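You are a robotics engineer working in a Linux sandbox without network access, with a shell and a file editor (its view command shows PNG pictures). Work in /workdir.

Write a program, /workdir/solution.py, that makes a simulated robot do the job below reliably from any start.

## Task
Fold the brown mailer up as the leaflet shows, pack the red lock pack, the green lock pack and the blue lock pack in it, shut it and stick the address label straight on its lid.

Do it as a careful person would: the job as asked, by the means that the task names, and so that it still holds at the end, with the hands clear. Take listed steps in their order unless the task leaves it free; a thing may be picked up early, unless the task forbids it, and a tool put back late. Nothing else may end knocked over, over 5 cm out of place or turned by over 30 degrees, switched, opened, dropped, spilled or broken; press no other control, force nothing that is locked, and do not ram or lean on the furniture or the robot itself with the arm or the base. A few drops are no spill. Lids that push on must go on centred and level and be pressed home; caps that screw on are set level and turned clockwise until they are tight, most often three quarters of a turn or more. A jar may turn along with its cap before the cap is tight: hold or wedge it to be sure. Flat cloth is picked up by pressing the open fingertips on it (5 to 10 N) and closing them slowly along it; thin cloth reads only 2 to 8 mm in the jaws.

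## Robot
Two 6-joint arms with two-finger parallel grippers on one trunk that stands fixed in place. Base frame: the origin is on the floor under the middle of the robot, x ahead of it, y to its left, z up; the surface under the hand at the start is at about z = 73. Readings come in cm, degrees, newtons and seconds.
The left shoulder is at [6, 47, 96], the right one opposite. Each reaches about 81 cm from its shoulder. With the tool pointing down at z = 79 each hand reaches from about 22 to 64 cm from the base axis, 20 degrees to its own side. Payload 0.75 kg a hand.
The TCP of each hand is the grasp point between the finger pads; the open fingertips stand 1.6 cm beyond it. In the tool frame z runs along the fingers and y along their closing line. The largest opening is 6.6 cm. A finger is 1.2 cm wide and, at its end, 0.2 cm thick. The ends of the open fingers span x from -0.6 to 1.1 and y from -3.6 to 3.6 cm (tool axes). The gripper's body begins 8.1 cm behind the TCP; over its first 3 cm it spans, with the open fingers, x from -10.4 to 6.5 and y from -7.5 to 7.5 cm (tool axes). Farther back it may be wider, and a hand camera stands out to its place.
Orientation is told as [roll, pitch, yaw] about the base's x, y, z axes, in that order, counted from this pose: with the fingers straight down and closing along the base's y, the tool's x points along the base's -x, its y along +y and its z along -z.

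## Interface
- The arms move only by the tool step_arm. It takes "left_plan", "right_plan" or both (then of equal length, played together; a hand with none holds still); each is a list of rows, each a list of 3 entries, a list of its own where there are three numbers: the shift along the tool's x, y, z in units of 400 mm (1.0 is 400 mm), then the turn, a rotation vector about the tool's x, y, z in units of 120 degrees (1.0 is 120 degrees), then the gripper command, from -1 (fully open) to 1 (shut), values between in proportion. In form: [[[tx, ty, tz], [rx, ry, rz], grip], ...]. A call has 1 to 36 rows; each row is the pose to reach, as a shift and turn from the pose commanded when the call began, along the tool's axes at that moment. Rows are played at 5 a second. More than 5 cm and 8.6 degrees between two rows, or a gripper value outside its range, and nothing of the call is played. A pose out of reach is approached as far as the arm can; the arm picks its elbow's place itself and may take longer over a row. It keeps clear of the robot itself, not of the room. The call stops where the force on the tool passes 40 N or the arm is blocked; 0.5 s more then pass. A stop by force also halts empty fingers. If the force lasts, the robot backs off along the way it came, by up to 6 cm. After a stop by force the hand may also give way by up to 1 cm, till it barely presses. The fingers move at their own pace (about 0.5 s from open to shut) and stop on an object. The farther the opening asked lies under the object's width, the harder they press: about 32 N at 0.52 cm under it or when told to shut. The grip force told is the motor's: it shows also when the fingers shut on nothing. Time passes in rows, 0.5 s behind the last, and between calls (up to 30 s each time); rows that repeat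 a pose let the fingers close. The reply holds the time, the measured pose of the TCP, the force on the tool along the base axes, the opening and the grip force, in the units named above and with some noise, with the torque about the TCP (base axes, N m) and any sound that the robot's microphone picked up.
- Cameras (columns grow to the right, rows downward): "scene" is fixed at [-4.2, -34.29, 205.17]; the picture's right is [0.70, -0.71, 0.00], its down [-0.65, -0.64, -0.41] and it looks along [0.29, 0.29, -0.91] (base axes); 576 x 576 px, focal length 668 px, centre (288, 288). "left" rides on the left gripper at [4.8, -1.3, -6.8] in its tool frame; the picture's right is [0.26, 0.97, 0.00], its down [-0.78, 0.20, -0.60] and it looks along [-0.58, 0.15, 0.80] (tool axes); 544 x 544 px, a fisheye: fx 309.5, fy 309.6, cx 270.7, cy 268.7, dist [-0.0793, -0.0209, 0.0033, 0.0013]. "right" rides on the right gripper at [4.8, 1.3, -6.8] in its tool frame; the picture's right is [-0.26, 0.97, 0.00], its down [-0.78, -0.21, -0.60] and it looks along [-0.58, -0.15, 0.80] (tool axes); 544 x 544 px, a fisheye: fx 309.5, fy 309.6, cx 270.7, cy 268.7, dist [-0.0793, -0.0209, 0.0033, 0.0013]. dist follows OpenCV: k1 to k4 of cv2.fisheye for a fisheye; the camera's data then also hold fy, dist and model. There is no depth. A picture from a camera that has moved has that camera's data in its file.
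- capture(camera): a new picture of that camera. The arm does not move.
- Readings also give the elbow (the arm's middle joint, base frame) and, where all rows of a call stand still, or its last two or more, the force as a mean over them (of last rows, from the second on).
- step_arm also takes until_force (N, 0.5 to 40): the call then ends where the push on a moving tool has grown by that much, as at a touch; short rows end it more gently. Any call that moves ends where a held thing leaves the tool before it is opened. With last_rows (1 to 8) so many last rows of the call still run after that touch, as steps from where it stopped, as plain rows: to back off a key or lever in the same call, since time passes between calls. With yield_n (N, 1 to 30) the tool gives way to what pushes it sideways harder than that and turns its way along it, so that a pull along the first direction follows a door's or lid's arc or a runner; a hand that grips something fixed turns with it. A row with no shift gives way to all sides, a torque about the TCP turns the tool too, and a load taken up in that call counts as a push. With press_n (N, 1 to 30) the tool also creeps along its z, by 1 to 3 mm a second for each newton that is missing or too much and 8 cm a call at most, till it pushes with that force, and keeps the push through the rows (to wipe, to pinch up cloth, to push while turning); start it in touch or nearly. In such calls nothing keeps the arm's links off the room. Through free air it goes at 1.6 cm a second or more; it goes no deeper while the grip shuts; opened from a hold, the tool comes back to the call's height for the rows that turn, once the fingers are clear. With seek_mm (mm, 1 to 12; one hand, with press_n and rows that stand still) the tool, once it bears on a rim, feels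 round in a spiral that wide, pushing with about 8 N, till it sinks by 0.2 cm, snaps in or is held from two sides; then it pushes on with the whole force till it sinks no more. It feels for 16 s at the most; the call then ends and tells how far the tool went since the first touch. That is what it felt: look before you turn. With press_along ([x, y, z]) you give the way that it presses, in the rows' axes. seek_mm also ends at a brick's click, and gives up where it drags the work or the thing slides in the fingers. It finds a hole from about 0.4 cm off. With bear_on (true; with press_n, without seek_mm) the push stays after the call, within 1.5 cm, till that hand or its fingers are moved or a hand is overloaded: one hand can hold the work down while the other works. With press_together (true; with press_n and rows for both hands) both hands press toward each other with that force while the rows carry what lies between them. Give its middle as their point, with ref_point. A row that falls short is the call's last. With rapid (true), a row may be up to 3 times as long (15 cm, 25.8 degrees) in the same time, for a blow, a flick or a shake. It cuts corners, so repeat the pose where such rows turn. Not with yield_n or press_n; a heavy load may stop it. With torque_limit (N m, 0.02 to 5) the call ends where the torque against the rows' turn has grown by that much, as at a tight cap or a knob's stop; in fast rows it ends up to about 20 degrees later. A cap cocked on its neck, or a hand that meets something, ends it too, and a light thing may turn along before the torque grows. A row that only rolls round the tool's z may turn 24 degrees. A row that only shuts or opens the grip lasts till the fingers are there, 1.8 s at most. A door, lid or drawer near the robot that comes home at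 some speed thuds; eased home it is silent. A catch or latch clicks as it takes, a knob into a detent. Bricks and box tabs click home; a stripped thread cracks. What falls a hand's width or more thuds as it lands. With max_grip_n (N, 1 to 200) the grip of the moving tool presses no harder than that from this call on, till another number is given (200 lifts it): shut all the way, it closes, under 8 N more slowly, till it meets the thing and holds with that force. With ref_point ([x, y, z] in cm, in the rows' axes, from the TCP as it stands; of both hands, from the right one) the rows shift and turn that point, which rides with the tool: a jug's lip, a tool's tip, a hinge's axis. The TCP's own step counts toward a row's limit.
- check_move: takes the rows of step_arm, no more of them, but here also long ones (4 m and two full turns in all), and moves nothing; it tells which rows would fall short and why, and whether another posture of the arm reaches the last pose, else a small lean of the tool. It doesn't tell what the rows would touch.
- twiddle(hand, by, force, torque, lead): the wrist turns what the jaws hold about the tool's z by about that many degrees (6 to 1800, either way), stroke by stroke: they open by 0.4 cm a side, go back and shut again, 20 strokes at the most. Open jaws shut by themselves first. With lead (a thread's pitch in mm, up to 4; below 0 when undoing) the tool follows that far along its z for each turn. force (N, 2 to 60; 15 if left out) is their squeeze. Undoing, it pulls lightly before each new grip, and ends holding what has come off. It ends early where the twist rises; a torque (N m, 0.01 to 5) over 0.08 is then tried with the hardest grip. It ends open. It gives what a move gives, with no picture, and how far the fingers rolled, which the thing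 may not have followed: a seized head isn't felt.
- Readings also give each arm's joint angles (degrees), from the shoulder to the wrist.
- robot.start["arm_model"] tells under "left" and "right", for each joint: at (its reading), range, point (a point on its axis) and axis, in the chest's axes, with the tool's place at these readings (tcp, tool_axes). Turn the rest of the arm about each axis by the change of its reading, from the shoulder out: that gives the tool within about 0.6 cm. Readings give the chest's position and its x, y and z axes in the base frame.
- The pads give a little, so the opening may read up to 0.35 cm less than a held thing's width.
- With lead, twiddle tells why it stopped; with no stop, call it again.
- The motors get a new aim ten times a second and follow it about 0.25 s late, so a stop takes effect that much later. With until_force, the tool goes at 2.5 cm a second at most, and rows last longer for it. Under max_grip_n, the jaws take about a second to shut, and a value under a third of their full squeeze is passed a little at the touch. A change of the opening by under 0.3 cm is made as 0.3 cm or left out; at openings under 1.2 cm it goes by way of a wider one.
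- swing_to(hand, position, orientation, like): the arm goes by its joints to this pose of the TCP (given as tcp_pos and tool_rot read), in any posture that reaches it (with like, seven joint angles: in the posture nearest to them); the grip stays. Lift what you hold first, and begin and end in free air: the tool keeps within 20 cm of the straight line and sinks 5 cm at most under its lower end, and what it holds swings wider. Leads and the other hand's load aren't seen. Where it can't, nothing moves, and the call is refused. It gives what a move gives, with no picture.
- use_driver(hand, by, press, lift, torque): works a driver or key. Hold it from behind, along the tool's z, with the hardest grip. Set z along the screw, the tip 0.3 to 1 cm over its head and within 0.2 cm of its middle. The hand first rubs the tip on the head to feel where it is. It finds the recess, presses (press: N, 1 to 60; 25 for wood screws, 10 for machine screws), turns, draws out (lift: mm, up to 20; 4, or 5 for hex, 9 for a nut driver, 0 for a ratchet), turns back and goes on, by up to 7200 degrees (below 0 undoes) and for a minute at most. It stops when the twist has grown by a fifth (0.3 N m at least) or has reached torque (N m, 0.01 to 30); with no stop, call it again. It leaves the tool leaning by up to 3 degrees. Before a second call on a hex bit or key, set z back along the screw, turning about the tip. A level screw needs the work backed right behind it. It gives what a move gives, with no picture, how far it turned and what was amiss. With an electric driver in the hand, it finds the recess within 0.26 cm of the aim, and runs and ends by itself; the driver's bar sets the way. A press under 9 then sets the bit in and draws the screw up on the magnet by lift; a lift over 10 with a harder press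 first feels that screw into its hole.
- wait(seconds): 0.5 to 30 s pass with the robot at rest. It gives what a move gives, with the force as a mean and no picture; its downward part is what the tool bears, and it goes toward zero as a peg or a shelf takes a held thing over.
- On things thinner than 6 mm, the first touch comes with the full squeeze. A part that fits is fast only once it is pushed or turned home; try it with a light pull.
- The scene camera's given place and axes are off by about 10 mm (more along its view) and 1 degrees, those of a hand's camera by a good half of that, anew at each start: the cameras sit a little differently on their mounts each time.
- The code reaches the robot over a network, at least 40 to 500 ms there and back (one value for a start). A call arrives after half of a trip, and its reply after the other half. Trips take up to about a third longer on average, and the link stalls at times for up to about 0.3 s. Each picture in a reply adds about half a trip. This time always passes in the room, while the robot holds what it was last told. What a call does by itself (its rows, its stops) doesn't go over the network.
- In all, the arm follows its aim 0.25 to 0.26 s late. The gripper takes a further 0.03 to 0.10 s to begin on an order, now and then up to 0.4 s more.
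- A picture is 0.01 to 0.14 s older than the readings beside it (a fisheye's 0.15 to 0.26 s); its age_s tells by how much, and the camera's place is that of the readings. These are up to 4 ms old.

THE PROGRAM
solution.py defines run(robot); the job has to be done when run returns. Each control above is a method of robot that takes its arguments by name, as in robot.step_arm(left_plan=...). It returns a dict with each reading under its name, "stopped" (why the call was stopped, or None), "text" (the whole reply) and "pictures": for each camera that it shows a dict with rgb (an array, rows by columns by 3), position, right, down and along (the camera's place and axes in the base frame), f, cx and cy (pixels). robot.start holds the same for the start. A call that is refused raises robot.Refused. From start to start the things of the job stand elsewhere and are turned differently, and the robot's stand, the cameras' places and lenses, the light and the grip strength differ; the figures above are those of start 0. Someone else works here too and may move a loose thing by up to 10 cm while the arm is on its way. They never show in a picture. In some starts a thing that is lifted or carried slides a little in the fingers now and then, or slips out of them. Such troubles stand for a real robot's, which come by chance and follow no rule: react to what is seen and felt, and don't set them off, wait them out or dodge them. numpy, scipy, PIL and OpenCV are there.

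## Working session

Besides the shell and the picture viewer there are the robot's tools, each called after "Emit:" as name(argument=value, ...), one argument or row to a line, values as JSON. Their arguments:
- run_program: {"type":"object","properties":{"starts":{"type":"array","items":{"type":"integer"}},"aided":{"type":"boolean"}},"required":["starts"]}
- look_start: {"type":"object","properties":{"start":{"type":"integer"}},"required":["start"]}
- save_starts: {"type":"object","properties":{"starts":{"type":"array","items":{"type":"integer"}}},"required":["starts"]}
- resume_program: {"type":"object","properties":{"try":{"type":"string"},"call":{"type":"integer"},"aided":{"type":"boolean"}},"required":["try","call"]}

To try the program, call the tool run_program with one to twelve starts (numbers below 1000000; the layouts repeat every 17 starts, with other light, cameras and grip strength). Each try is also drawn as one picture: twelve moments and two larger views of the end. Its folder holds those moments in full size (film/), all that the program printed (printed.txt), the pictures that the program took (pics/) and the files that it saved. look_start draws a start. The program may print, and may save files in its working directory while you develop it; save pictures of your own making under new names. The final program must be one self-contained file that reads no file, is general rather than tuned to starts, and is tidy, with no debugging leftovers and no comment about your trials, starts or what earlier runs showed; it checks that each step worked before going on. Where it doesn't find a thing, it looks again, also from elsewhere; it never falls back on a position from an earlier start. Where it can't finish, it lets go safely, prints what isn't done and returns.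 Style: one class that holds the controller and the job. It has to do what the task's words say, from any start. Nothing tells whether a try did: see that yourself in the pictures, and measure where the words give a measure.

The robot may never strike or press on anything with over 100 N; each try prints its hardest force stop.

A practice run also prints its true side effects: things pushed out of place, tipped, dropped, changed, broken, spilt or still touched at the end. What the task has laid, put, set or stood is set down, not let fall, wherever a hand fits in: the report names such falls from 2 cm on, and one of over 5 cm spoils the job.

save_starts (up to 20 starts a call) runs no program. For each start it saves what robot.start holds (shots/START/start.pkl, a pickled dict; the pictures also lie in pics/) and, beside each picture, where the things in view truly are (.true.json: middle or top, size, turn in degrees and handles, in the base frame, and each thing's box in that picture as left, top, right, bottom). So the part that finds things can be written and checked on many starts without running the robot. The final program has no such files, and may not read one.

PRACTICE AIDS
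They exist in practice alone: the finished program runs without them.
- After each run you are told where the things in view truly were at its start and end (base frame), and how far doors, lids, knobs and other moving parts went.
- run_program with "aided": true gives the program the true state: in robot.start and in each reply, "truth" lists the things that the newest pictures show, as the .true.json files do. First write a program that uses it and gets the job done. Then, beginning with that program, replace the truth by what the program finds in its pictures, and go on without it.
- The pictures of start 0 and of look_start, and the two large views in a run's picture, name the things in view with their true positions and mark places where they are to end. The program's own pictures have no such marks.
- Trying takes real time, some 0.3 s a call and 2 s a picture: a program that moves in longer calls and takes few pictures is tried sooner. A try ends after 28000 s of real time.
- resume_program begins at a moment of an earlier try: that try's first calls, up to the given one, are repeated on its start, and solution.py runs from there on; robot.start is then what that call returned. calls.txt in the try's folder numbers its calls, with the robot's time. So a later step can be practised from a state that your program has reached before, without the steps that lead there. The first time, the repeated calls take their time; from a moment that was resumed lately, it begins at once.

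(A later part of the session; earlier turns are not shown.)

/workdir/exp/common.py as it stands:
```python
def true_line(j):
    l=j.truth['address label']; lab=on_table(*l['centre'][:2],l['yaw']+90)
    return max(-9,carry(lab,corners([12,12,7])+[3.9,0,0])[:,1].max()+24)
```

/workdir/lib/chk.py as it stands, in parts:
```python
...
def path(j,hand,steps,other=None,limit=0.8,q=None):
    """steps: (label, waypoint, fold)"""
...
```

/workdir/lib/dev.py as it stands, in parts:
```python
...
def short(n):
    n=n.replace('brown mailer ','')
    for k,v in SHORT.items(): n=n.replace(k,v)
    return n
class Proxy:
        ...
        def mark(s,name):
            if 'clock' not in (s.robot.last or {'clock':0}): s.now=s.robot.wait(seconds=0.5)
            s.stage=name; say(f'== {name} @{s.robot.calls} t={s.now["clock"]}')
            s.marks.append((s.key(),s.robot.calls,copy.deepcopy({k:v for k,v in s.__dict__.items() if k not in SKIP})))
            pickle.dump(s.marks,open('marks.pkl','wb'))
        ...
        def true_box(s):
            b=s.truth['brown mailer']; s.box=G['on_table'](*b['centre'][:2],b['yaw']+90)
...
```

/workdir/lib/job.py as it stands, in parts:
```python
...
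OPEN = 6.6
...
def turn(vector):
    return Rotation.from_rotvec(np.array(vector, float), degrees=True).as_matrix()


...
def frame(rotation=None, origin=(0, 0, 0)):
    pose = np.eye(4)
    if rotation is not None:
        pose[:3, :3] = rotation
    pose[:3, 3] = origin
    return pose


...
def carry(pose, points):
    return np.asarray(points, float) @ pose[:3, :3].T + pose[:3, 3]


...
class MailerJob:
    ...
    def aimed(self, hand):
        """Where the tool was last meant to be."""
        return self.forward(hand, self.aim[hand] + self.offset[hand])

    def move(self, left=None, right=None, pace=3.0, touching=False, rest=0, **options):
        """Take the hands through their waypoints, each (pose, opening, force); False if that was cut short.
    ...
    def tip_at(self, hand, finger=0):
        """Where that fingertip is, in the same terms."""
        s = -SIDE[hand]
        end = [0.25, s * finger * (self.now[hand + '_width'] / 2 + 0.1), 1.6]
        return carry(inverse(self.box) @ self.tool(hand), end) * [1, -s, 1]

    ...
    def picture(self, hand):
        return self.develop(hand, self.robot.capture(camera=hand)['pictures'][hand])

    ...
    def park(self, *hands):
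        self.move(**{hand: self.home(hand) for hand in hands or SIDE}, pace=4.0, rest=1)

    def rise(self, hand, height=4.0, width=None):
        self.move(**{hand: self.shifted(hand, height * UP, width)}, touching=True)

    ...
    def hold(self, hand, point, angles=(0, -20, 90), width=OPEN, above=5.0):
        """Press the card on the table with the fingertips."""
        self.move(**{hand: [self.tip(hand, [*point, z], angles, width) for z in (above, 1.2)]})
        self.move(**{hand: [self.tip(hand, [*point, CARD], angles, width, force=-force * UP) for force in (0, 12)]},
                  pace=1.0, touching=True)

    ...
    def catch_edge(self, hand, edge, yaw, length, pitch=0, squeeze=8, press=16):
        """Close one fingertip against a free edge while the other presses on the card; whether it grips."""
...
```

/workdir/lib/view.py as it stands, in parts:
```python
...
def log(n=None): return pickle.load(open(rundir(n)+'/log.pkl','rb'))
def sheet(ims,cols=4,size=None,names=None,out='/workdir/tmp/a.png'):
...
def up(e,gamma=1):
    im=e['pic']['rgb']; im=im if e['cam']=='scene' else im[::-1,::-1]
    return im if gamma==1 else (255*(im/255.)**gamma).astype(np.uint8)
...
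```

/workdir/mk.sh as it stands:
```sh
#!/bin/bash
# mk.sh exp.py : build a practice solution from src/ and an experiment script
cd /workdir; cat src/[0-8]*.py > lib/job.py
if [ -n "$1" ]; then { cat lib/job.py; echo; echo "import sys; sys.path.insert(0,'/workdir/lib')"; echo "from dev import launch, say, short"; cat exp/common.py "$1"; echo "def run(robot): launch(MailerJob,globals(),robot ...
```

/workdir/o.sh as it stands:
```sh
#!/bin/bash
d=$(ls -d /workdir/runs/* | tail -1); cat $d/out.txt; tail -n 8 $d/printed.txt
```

View /workdir/tmp/a.png

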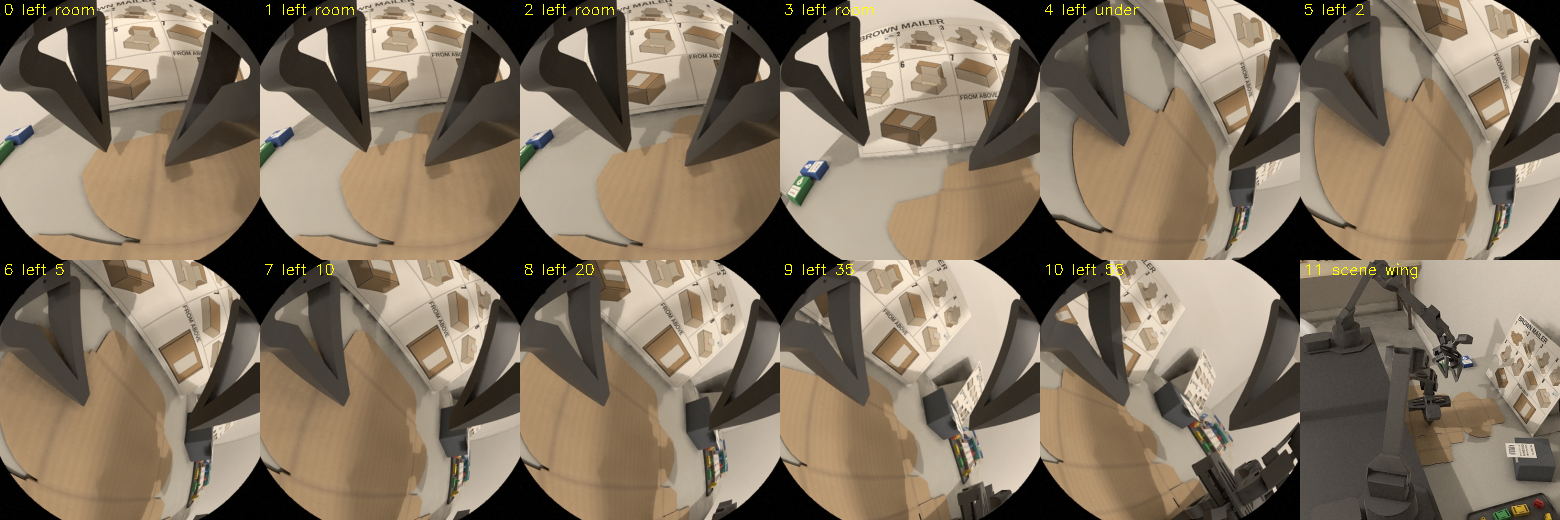

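```bash
cd /workdir; cat > exp/e15.py <<'EOF'
def script(j):
  h='left'
  j.hold('right',(1,3),(0,0,-90),width=0); j.mark('held')
  for pitch,sq in ((-25,6),(-25,6),(-12,6),(-12,4),(-25,4)):
    def w(): return f"[{j.tip_at(h,-1)[1]:.2f} {j.tip_at(h,-1)[2]:.2f} T{j.tip_at(h,1)[2]:.2f} w{j.now[h+'_width']} g{j.now[h+'_grasp_force']} z{j.now[h+'_contact_force'][2]:.0f}]"
    L=[]; j.watch=lambda: L.append(w())
    j.catch_edge(h,(18.4,13.6),0,5.4,pitch,sq); j.watch=None; say(pitch,sq,*L[-4:]); L=[]
    pose,width,force=j.aimed(h),j.width[h],j.force[h]; pivot=carry(j.box,[18.4,8,0.15]); axis=j.box[:3,0]
    def at(a,w=width,f=1):
        R=turn(a*axis); return frame(R,pivot-R@pivot)@pose,w,force*f
    for a in (0,0.5,1,1.5,2,3,5,9):
        j.move(left=at(a),touching=True); L.append(w())
        if j.now['left_width']<4.5: break
    say('    ',*L)
    j.move(left=[at(a,OPEN,0.3),at(a,OPEN,0)],touching=True); j.rise(h,4)
EOF
./mk.sh exp/e15.py
```

```text
(no output)
```

Emit:
resume_program(
  try="022_start4",
  call=57,
  aided=true,
)

```text
start 4: the program ran to its end; ended at 207 s after 75 calls; force stops 0; side effects: order box is still touched; picture: runs/033_start4/film.png
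truly, at the start (base frame, cm): brown mailer middle [28.7, -3.6, 73.1], turned -103.0 degrees; red lock pack middle [26.3, 26.7, 74.0], turned -96.0 degrees; brown mailer inside top [29.1, -3.6, 73.3], turned -103.0 degrees; green lock pack middle [37.5, 25.1, 74.0], turned 89.0 degrees; blue lock pack middle [45.9, 14.7, 74.0], turned -88.0 degrees; address label middle [49.5, -35.0, 80.5], turned -111.0 degrees; brown mailer left inner wall middle [33.1, 15.4, 73.1], turned to 0.0 degrees (shut 90.0, open 0.0); brown mailer left wall top middle [32.3, 12.0, 73.1], turned to 0.0 degrees (shut 90.0, open 0.0); brown mailer left back ear middle [40.0, 5.7, 73.1], turned to 0.0 degrees (shut 90.0, open 0.0); brown mailer left outer wall middle [31.5, 8.6, 73.1], turned to -0.0 degrees (shut 90.0, open 0.0); brown mailer right back ear middle [34.7, -16.9, 73.1], turned to 0.0 degrees (shut 90.0, open 0.0); brown mailer left lid wing middle [48.6, 2.6, 73.1], turned to 0.0 degrees (shut 90.0, open 0.0); brown mailer right outer wall middle [25.8, -15.7, 73.1], turned to -0.0 degrees (shut 90.0, open 0.0); brown mailer right wall top middle [25.0, -19.1, 73.1], turned to 0.0 degrees (shut 90.0, open 0.0); brown mailer back wall middle [37.5, -5.6, 73.1], turned to -0.0 degrees (shut 90.0, open 0.0); brown mailer right inner wall middle [24.3, -22.5, 73.1], turned to 0.0 degrees (shut 90.0, open 0.0)
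truly, at the end (base frame, cm): brown mailer middle [27.8, -3.6, 73.1], turned -100.0 degrees; red lock pack middle [26.3, 26.7, 74.0], turned -96.0 degrees; brown mailer inside top [28.2, -3.7, 73.3], turned -100.0 degrees; green lock pack middle [49.3, 28.6, 74.0], turned -90.0 degrees; blue lock pack middle [56.5, 28.6, 74.0], turned 0.0 degrees; address label middle [49.5, -35.0, 80.5], turned -111.0 degrees; brown mailer left lid wing middle [47.4, 3.5, 73.2], turned to 0.2 degrees (shut 90.0, open 0.0); brown mailer back wall middle [36.7, -5.2, 73.1], turned to 0.0 degrees (shut 90.0, open 0.0); brown mailer right outer wall middle [25.6, -15.9, 73.2], turned to 0.1 degrees (shut 90.0, open 0.0); brown mailer left back ear middle [38.7, 6.2, 73.2], turned to 0.2 degrees (shut 90.0, open 0.0); brown mailer front wall middle [18.9, -2.0, 73.2], turned to 0.1 degrees (shut 90.0, open 0.0); brown mailer right back ear middle [34.5, -16.6, 73.2], turned to 0.2 degrees (shut 90.0, open 0.0); brown mailer right wall top middle [24.9, -19.3, 73.2], turned to -0.0 degrees (shut 90.0, open 0.0); brown mailer right front ear middle [16.9, -13.4, 73.2], turned to 0.0 degrees (shut 90.0, open 0.0); brown mailer lid middle [45.5, -6.8, 73.1], turned to -0.0 degrees (shut 90.0, open 0.0); brown mailer left outer wall middle [30.0, 8.7, 73.2], turned to 0.0 degrees (shut 90.0, open 0.0)
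truly, parts that move: brown mailer left inner wall turns from 90 (shut) to 0 (open) degrees: 0 at the start, 0 to 0 on the way, -0 at the end; brown mailer left wall top turns from 90 (shut) to 0 (open) degrees: 0 at the start, 0 to 0 on the way, 0 at the end; brown mailer left back ear turns from 90 (shut) to 0 (open) degrees: 0 at the start, 0 to 0.2 on the way, 0.2 at the end; brown mailer left outer wall turns from 90 (shut) to 0 (open) degrees: -0 at the start, -0 to 0.1 on the way, 0 at the end; brown mailer right back ear turns from 90 (shut) to 0 (open) degrees: 0 at the start, 0 to 0.2 on the way, 0.2 at the end; brown mailer left lid wing turns from 90 (shut) to 0 (open) degrees: 0 at the start, 0 to 1.6 on the way, 0.2 at the end; brown mailer right outer wall turns from 90 (shut) to 0 (open) degrees: -0 at the start, -0 to 0.1 on the way, 0.1 at the end; brown mailer right wall top turns from 90 (shut) to 0 (open) degrees: 0 at the start, 0 to 0 on the way, -0 at the end
```

```bash
cd /workdir; ./o.sh
```

```text
resumed 0.03 022_start4 room
== held @59 t=93.6
-25 6 [14.57 0.10 T0.10 w6.6 g0.5 z12] [14.49 -0.07 T0.34 w6.6 g0.1 z4] [14.38 0.06 T0.10 w6.46 g0.1 z22] [13.81 0.03 T0.10 w5.92 g4.5 z18]
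     [13.82 0.04 T0.09 w5.92 g5.0 z19] [13.81 0.05 T0.09 w5.92 g5.6 z19] [13.81 0.10 T0.09 w5.92 g5.0 z19] [13.82 0.12 T0.08 w5.92 g5.4 z18] [13.81 0.16 T0.08 w5.92 g4.3 z19] [12.64 0.25 T0.12 w4.69 g2.8 z14] [11.89 0.35 T0.16 w3.71 g2.2 z12]
-25 6 [14.67 0.06 T0.09 w6.6 g0.3 z11] [14.63 -0.05 T0.41 w6.53 g0.0 z2] [14.53 0.06 T0.08 w6.43 g0.0 z22] [13.64 0.03 T0.08 w5.54 g5.3 z20]
     [13.64 0.03 T0.08 w5.54 g5.1 z18] [13.61 0.05 T0.08 w5.51 g4.1 z18] [13.55 0.09 T0.08 w5.44 g6.6 z19] [13.52 0.17 T0.12 w5.41 g4.7 z17] [13.49 0.19 T0.12 w5.37 g4.2 z18] [12.38 0.24 T0.12 w4.18 g2.7 z14]
-12 6 [14.40 -0.01 T-0.01 w6.6 g0.1 z11] [14.38 -0.20 T0.30 w6.56 g0.0 z-0] [14.38 -0.09 T-0.03 w6.49 g0.1 z21] [13.46 -0.13 T-0.04 w5.54 g4.0 z16]
     [13.46 -0.13 T-0.04 w5.54 g4.5 z17] [13.45 -0.10 T-0.03 w5.54 g4.2 z15] [13.46 -0.07 T-0.04 w5.54 g4.1 z16] [13.45 0.00 T-0.02 w5.54 g5.1 z16] [13.45 0.05 T-0.02 w5.54 g4.6 z16] [12.63 0.12 T0.01 w4.66 g1.1 z13] [11.88 0.20 T0.01 w3.67 g1.7 z10]
-12 4 [14.63 0.02 T0.00 w6.56 g0.3 z11] [14.61 -0.21 T0.30 w6.56 g0.0 z1] [14.42 -0.14 T-0.03 w6.43 g0.0 z22] [13.43 -0.15 T-0.02 w5.41 g3.6 z18]
     [13.43 -0.16 T-0.03 w5.41 g4.6 z17] [13.42 -0.12 T-0.02 w5.41 g3.4 z17] [13.42 -0.09 T-0.02 w5.41 g4.0 z16] [13.41 -0.04 T-0.03 w5.41 g4.2 z16] [13.41 -0.00 T-0.02 w5.41 g4.6 z16] [12.79 0.10 T0.00 w4.73 g3.4 z13] [11.88 0.19 T0.02 w3.67 g1.6 z12]
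-25 4 [14.45 0.09 T0.08 w6.6 g0.1 z11] [14.42 -0.06 T0.36 w6.6 g0.1 z2] [14.27 0.03 T0.06 w6.49 g0.0 z21] [12.87 -0.00 T0.10 w4.9 g1.8 z13]
     [12.86 -0.00 T0.10 w4.9 g2.2 z15] [12.87 0.01 T0.09 w4.9 g2.8 z15] [12.86 0.07 T0.10 w4.9 g1.1 z15] [12.80 0.11 T0.11 w4.83 g2.1 z14] [12.71 0.18 T0.10 w4.76 g1.7 z17] [12.11 0.26 T0.15 w4.08 g1.1 z13]
end @132 t=207.2
```

```bash
cd /workdir; cat > exp/e15.py <<'EOF'
def script(j):
  h='left'
  for name,edge,Ln,pitch,sq,hold in (('left wing',(18.4,13.6),5.4,-25,6,1),('left wing',(18.4,13.6),5.4,-25,11,1),('left inner',(0,22.55),6.25,0,6,0),('left wing',(18.4,13.6),5.4,-25,6,0),('left wing',(18.4,13.6),5.4,-25,11,0)):
    if not hold and j.width['right']<1: j.rise('right',6); j.park('right')
    def w():
        j.picture(h); t=[t for t in j.log[-1]['truth'] if short(t['name'])==name]
        return f"[{j.tip_at(h,-1)[1]:.2f} {j.tip_at(h,-1)[2]:.2f} w{j.now[h+'_width']} g{j.now[h+'_grasp_force']} z{j.now[h+'_contact_force'][2]:.0f} A{t[0]['now'] if t else None}]"
    j.catch_edge(h,edge,0,Ln,pitch,sq); say(name,sq,hold); L=[]
    pose,width,force=j.aimed(h),j.width[h],j.force[h]; pivot=carry(j.box,[edge[0],edge[1]-Ln-0.2,0.15]); axis=j.box[:3,0]
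    def at(a,w=width,f=1):
        R=turn(a*axis); return frame(R,pivot-R@pivot)@pose,w,force*f
    for a in (0,1,2,3,5,9):
        j.move(left=at(a),touching=True); L.append(w())
        if j.now['left_width']<Ln-0.9: break
    say('    ',*L)
    j.move(left=[at(a,OPEN,0.3),at(a,OPEN,0)],touching=True); j.rise(h,4); j.true_box()
EOF
./mk.sh exp/e15.py
```

```text
(no output)
```

Emit:
resume_program(
  try="033_start4",
  call=59,
  aided=true,
)

```text
start 4: the program ran to its end; ended at 221 s after 95 calls; force stops 0; side effects: none; picture: runs/034_start4/film.png
truly, at the start (base frame, cm): brown mailer middle [28.7, -3.6, 73.1], turned -103.0 degrees; red lock pack middle [26.3, 26.7, 74.0], turned -96.0 degrees; brown mailer inside top [29.1, -3.6, 73.3], turned -103.0 degrees; green lock pack middle [37.5, 25.1, 74.0], turned 89.0 degrees; blue lock pack middle [45.9, 14.7, 74.0], turned -88.0 degrees; address label middle [49.5, -35.0, 80.5], turned -111.0 degrees; brown mailer left inner wall middle [33.1, 15.4, 73.1], turned to 0.0 degrees (shut 90.0, open 0.0); brown mailer left wall top middle [32.3, 12.0, 73.1], turned to 0.0 degrees (shut 90.0, open 0.0); brown mailer left back ear middle [40.0, 5.7, 73.1], turned to 0.0 degrees (shut 90.0, open 0.0); brown mailer left outer wall middle [31.5, 8.6, 73.1], turned to -0.0 degrees (shut 90.0, open 0.0); brown mailer right back ear middle [34.7, -16.9, 73.1], turned to 0.0 degrees (shut 90.0, open 0.0); brown mailer left lid wing middle [48.6, 2.6, 73.1], turned to 0.0 degrees (shut 90.0, open 0.0); brown mailer right outer wall middle [25.8, -15.7, 73.1], turned to -0.0 degrees (shut 90.0, open 0.0); brown mailer right wall top middle [25.0, -19.1, 73.1], turned to 0.0 degrees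 (shut 90.0, open 0.0); brown mailer back wall middle [37.5, -5.6, 73.1], turned to -0.0 degrees (shut 90.0, open 0.0); brown mailer right inner wall middle [24.3, -22.5, 73.1], turned to 0.0 degrees (shut 90.0, open 0.0)
truly, at the end (base frame, cm): brown mailer middle [27.3, -4.9, 73.2], turned -100.0 degrees; brown mailer inside top [27.7, -5.0, 73.3], turned -100.0 degrees; green lock pack middle [49.3, 28.6, 74.0], turned -90.0 degrees; blue lock pack middle [56.5, 28.6, 74.0], turned 0.0 degrees; address label middle [49.5, -35.0, 80.5], turned -111.0 degrees; brown mailer left lid wing middle [46.9, 2.3, 73.2], turned to 0.2 degrees (shut 90.0, open 0.0); brown mailer left back ear middle [38.2, 5.0, 73.2], turned to 0.2 degrees (shut 90.0, open 0.0); brown mailer lid middle [45.0, -8.1, 73.1], turned to 0.0 degrees (shut 90.0, open 0.0); brown mailer back wall middle [36.3, -6.5, 73.2], turned to -0.1 degrees (shut 90.0, open 0.0); brown mailer tuck flap middle [53.4, -9.5, 73.2], turned to 0.4 degrees (shut 90.0, open 0.0); brown mailer left outer wall middle [29.5, 7.4, 73.2], turned to 0.0 degrees (shut 90.0, open 0.0); brown mailer left wall top middle [30.1, 10.8, 73.2], turned to -0.1 degrees (shut 90.0, open 0.0); brown mailer left inner wall middle [30.7, 14.2, 73.2], turned to 0.3 degrees (shut 90.0, open 0.0); brown mailer right lid wing middle [43.3, -18.4, 73.2], turned to 0.3 degrees (shut 90.0, open 0.0); mailer leaflet middle [69.8, -3.8, 86.9], turned -91.0 degrees; brown mailer right inner wall middle [24.0, -24.1, 73.2], turned to 0.0 degrees (shut 90.0, open 0.0)
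truly, parts that move: brown mailer left inner wall turns from 90 (shut) to 0 (open) degrees: 0 at the start, 0 to 8.5 on the way, 0.3 at the end; brown mailer left wall top turns from 90 (shut) to 0 (open) degrees: 0 at the start, -0.6 to 0 on the way, -0.1 at the end; brown mailer left back ear turns from 90 (shut) to 0 (open) degrees: 0 at the start, 0 to 0.2 on the way, 0.2 at the end; brown mailer left outer wall turns from 90 (shut) to 0 (open) degrees: -0 at the start, -0.1 to 0.1 on the way, 0 at the end; brown mailer right back ear turns from 90 (shut) to 0 (open) degrees: 0 at the start, 0 to 0.3 on the way, 0.3 at the end; brown mailer left lid wing turns from 90 (shut) to 0 (open) degrees: 0 at the start, 0 to 3.2 on the way, 0.2 at the end; brown mailer right outer wall turns from 90 (shut) to 0 (open) degrees: -0 at the start, -0 to 0.1 on the way, 0.1 at the end; brown mailer right wall top turns from 90 (shut) to 0 (open) degrees: 0 at the start, 0 to 0 on the way, 0 at the end
```

```bash
cd /workdir; ./o.sh
```

```text
resumed 0.02 033_start4 held
left wing 6 1
     [13.75 0.03 w5.92 g5.3 z18 A0.1] [13.75 0.11 w5.92 g5.8 z17 A1.0] [13.76 0.20 w5.92 g5.5 z18 A1.9] [12.06 0.26 w4.05 g1.4 z13 A0.0]
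left wing 11 1
     [14.12 -0.01 w6.19 g8.8 z20 A0.4] [14.12 0.02 w6.19 g8.9 z19 A1.0] [14.10 0.17 w6.19 g9.4 z20 A2.2] [14.09 0.27 w6.19 g8.7 z19 A3.2] [12.76 0.43 w4.86 g0.1 z15 A0.3] [11.76 0.61 w3.74 g0.6 z13 A0.3]
left inner 6 0
     [22.63 -0.09 w5.68 g3.8 z16 A0.5] [22.63 -0.02 w5.68 g4.4 z14 A1.2] [22.63 0.09 w5.68 g5.0 z18 A2.1] [22.65 0.24 w5.68 g4.1 z17 A3.4] [22.63 0.43 w5.68 g4.1 z14 A5.3] [22.58 0.84 w5.68 g3.7 z16 A8.5]
left wing 6 0
     [13.89 0.00 w6.05 g5.8 z17 A0.6] [13.87 0.08 w6.05 g6.0 z19 A1.4] [13.86 0.16 w6.05 g5.5 z18 A2.1] [13.30 0.28 w5.47 g0.2 z15 A0.0] [11.94 0.35 w3.77 g1.1 z14 A0.1]
left wing 11 0
     [13.92 -0.05 w6.19 g9.2 z15 A0.3] [13.91 0.01 w6.19 g8.4 z16 A1.0] [13.92 0.14 w6.19 g10.2 z16 A2.2] [13.93 0.25 w6.19 g9.4 z16 A3.2] [12.83 0.40 w4.86 g0.1 z11 A0.1] [11.80 0.60 w3.57 g0.1 z12 A0.1]
end @154 t=221.1
```

```bash
cd /workdir; sed -i "s/^  for name,edge,Ln,pitch,sq,hold in .*/  for name,edge,Ln,pitch,sq,hold in (('left wing',(19.8,13.6),5.4,-25,6,1),('left wing',(20.6,13.6),5.4,-25,6,1),('left inner',(0,22.55),6.25,-25,6,0),('left wing',(19.3,13.6),5.4,-10,6,0),('left wing',(19.8,13.6),4.6,-25,9,0)):/; s/for a in (0,1,2,3,5,9)/for a in (0,2,4,7,11)/" exp/e15.py; sed -i "s/    j.catch_edge(h,edge,0,Ln,pitch,sq); say(name,sq,hold)/    j.catch_edge(h,(edge[0],edge[1]-(0.0 if Ln>5 else 0.0)),0,Ln,pitch,sq); say(name,edge,pitch,sq,hold,j.tip_at(h,-1).round(1))/" exp/e15.py; ./mk.sh exp/e15.py
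```

```text
(no output)
```

Emit:
resume_program(
  try="033_start4",
  call=59,
  aided=true,
)

```text
start 4: the program ran to its end; ended at 218 s after 91 calls; force stops 0; side effects: none; picture: runs/035_start4/film.png
truly, at the start (base frame, cm): brown mailer middle [28.7, -3.6, 73.1], turned -103.0 degrees; red lock pack middle [26.3, 26.7, 74.0], turned -96.0 degrees; brown mailer inside top [29.1, -3.6, 73.3], turned -103.0 degrees; green lock pack middle [37.5, 25.1, 74.0], turned 89.0 degrees; blue lock pack middle [45.9, 14.7, 74.0], turned -88.0 degrees; address label middle [49.5, -35.0, 80.5], turned -111.0 degrees; brown mailer left inner wall middle [33.1, 15.4, 73.1], turned to 0.0 degrees (shut 90.0, open 0.0); brown mailer left wall top middle [32.3, 12.0, 73.1], turned to 0.0 degrees (shut 90.0, open 0.0); brown mailer left back ear middle [40.0, 5.7, 73.1], turned to 0.0 degrees (shut 90.0, open 0.0); brown mailer left outer wall middle [31.5, 8.6, 73.1], turned to -0.0 degrees (shut 90.0, open 0.0); brown mailer right back ear middle [34.7, -16.9, 73.1], turned to 0.0 degrees (shut 90.0, open 0.0); brown mailer left lid wing middle [48.6, 2.6, 73.1], turned to 0.0 degrees (shut 90.0, open 0.0); brown mailer right outer wall middle [25.8, -15.7, 73.1], turned to -0.0 degrees (shut 90.0, open 0.0); brown mailer right wall top middle [25.0, -19.1, 73.1], turned to 0.0 degrees (shut 90.0, open 0.0); brown mailer back wall middle [37.5, -5.6, 73.1], turned to -0.0 degrees (shut 90.0, open 0.0); brown mailer right inner wall middle [24.3, -22.5, 73.1], turned to 0.0 degrees (shut 90.0, open 0.0)
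truly, at the end (base frame, cm): brown mailer middle [27.9, -5.0, 73.2], turned -99.0 degrees; brown mailer inside top [28.3, -5.1, 73.3], turned -99.0 degrees; green lock pack middle [49.3, 28.6, 74.0], turned -90.0 degrees; blue lock pack middle [56.5, 28.6, 74.0], turned 0.0 degrees; address label middle [49.5, -35.0, 80.5], turned -111.0 degrees; brown mailer left lid wing middle [47.3, 2.7, 73.2], turned to 0.0 degrees (shut 90.0, open 0.0); brown mailer left back ear middle [38.5, 5.1, 73.2], turned to 0.2 degrees (shut 90.0, open 0.0); brown mailer lid middle [45.7, -7.7, 73.1], turned to 0.0 degrees (shut 90.0, open 0.0); brown mailer tuck flap middle [54.1, -9.0, 73.2], turned to 0.2 degrees (shut 90.0, open 0.0); brown mailer back wall middle [36.9, -6.4, 73.2], turned to -0.1 degrees (shut 90.0, open 0.0); brown mailer left outer wall middle [29.8, 7.3, 73.2], turned to 0.0 degrees (shut 90.0, open 0.0); brown mailer left wall top middle [30.3, 10.8, 73.2], turned to -0.1 degrees (shut 90.0, open 0.0); brown mailer left inner wall middle [30.8, 14.1, 73.2], turned to 0.1 degrees (shut 90.0, open 0.0); mailer leaflet middle [69.8, -3.8, 86.9], turned -91.0 degrees; brown mailer right lid wing middle [44.2, -18.1, 73.2], turned to 0.3 degrees (shut 90.0, open 0.0); brown mailer right inner wall middle [25.0, -24.2, 73.2], turned to 0.0 degrees (shut 90.0, open 0.0)
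truly, parts that move: brown mailer left inner wall turns from 90 (shut) to 0 (open) degrees: 0 at the start, 0 to 10.5 on the way, 0.1 at the end; brown mailer left wall top turns from 90 (shut) to 0 (open) degrees: 0 at the start, -0.3 to 0.6 on the way, -0.1 at the end; brown mailer left back ear turns from 90 (shut) to 0 (open) degrees: 0 at the start, 0 to 0.2 on the way, 0.2 at the end; brown mailer left outer wall turns from 90 (shut) to 0 (open) degrees: -0 at the start, -0.1 to 0.1 on the way, 0 at the end; brown mailer right back ear turns from 90 (shut) to 0 (open) degrees: 0 at the start, 0 to 0.2 on the way, 0.2 at the end; brown mailer left lid wing turns from 90 (shut) to 0 (open) degrees: 0 at the start, 0 to 13.8 on the way, 0 at the end; brown mailer right outer wall turns from 90 (shut) to 0 (open) degrees: -0 at the start, -0 to 0.1 on the way, 0.1 at the end; brown mailer right wall top turns from 90 (shut) to 0 (open) degrees: 0 at the start, 0 to 0 on the way, -0 at the end
```

```bash
cd /workdir; ./o.sh; python3 - <<'EOF'
import sys; sys.path.insert(0,'/workdir/lib')
from view import *
L=log(); sheet([up(L[i],0.6)[230:400,150:320] for i in (0,1,2,3)],4,400)
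EOF
```

```text
resumed 0.02 033_start4 held
left wing (19.8, 13.6) -25 6 1 [19.5 13.7 -0. ]
     [13.74 -0.02 w5.98 g8.3 z20 A0.2] [13.74 0.19 w5.98 g8.2 z20 A2.4] [13.73 0.39 w5.98 g7.3 z19 A4.5] [13.67 0.73 w5.98 g7.5 z20 A8.2] [13.59 1.17 w5.95 g6.1 z21 A12.5]
left wing (20.6, 13.6) -25 6 1 [20.2 14.2  0. ]
     [14.18 0.04 w6.39 g7.6 z18 A0.7] [14.16 0.18 w6.39 g7.0 z18 A2.3] [14.13 0.43 w6.36 g7.1 z19 A4.6] [14.07 0.78 w6.36 g6.8 z20 A8.3] [13.85 1.26 w6.32 g6.3 z23 A13.8]
   ?97 {'l platform': 0.1}
   ?98 {'l platform': 0.1}
   ?99 {'l platform': 0.1}
   ?100 {'l platform': 0.1}
   ?101 {'l platform': 0.0}
   ?102 {'l platform': 0.1}
left inner (0, 22.55) -25 6 0 [-0.2 22.7  0.1]
   ?104 {'l platform': 0.1}
   ?106 {'l platform': 0.1}
   ?108 {'l platform': 0.2}
   ?110 {'l platform': 0.2}
   ?112 {'l platform': 0.3}
     [22.70 0.15 w5.95 g3.7 z17 A0.4] [22.70 0.32 w5.95 g4.1 z14 A2.2] [22.70 0.58 w5.95 g4.1 z15 A4.1] [22.61 0.89 w5.95 g6.5 z17 A7.0] [22.55 1.33 w5.92 g6.3 z17 A10.5]
   ?114 {'l platform': 0.3}
   ?115 {'l platform': 0.3}
left wing (19.3, 13.6) -10 6 0 [19.1 13.8 -0.2]
   ?130 {'l reach': 0.4}
     [13.81 -0.20 w6.02 g5.5 z15 A0.4] [13.81 -0.01 w6.02 g5.0 z15 A2.3] [13.78 0.25 w5.98 g4.5 z17 A4.8] [13.69 0.56 w5.98 g4.5 z17 A8.0] [13.67 0.87 w5.98 g5.0 z12 A10.9]
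   ?132 {'l reach': 0.3}
left wing (19.8, 13.6) -25 9 0 [19.5 13.8 -0.1]
     [13.82 -0.07 w6.12 g9.3 z18 A0.1] [13.79 0.12 w6.09 g8.9 z17 A2.1] [13.78 0.32 w6.09 g8.1 z20 A4.2] [13.72 0.64 w6.09 g8.6 z19 A7.6] [13.55 1.12 w6.05 g7.2 z20 A12.7]
end @150 t=217.5
```

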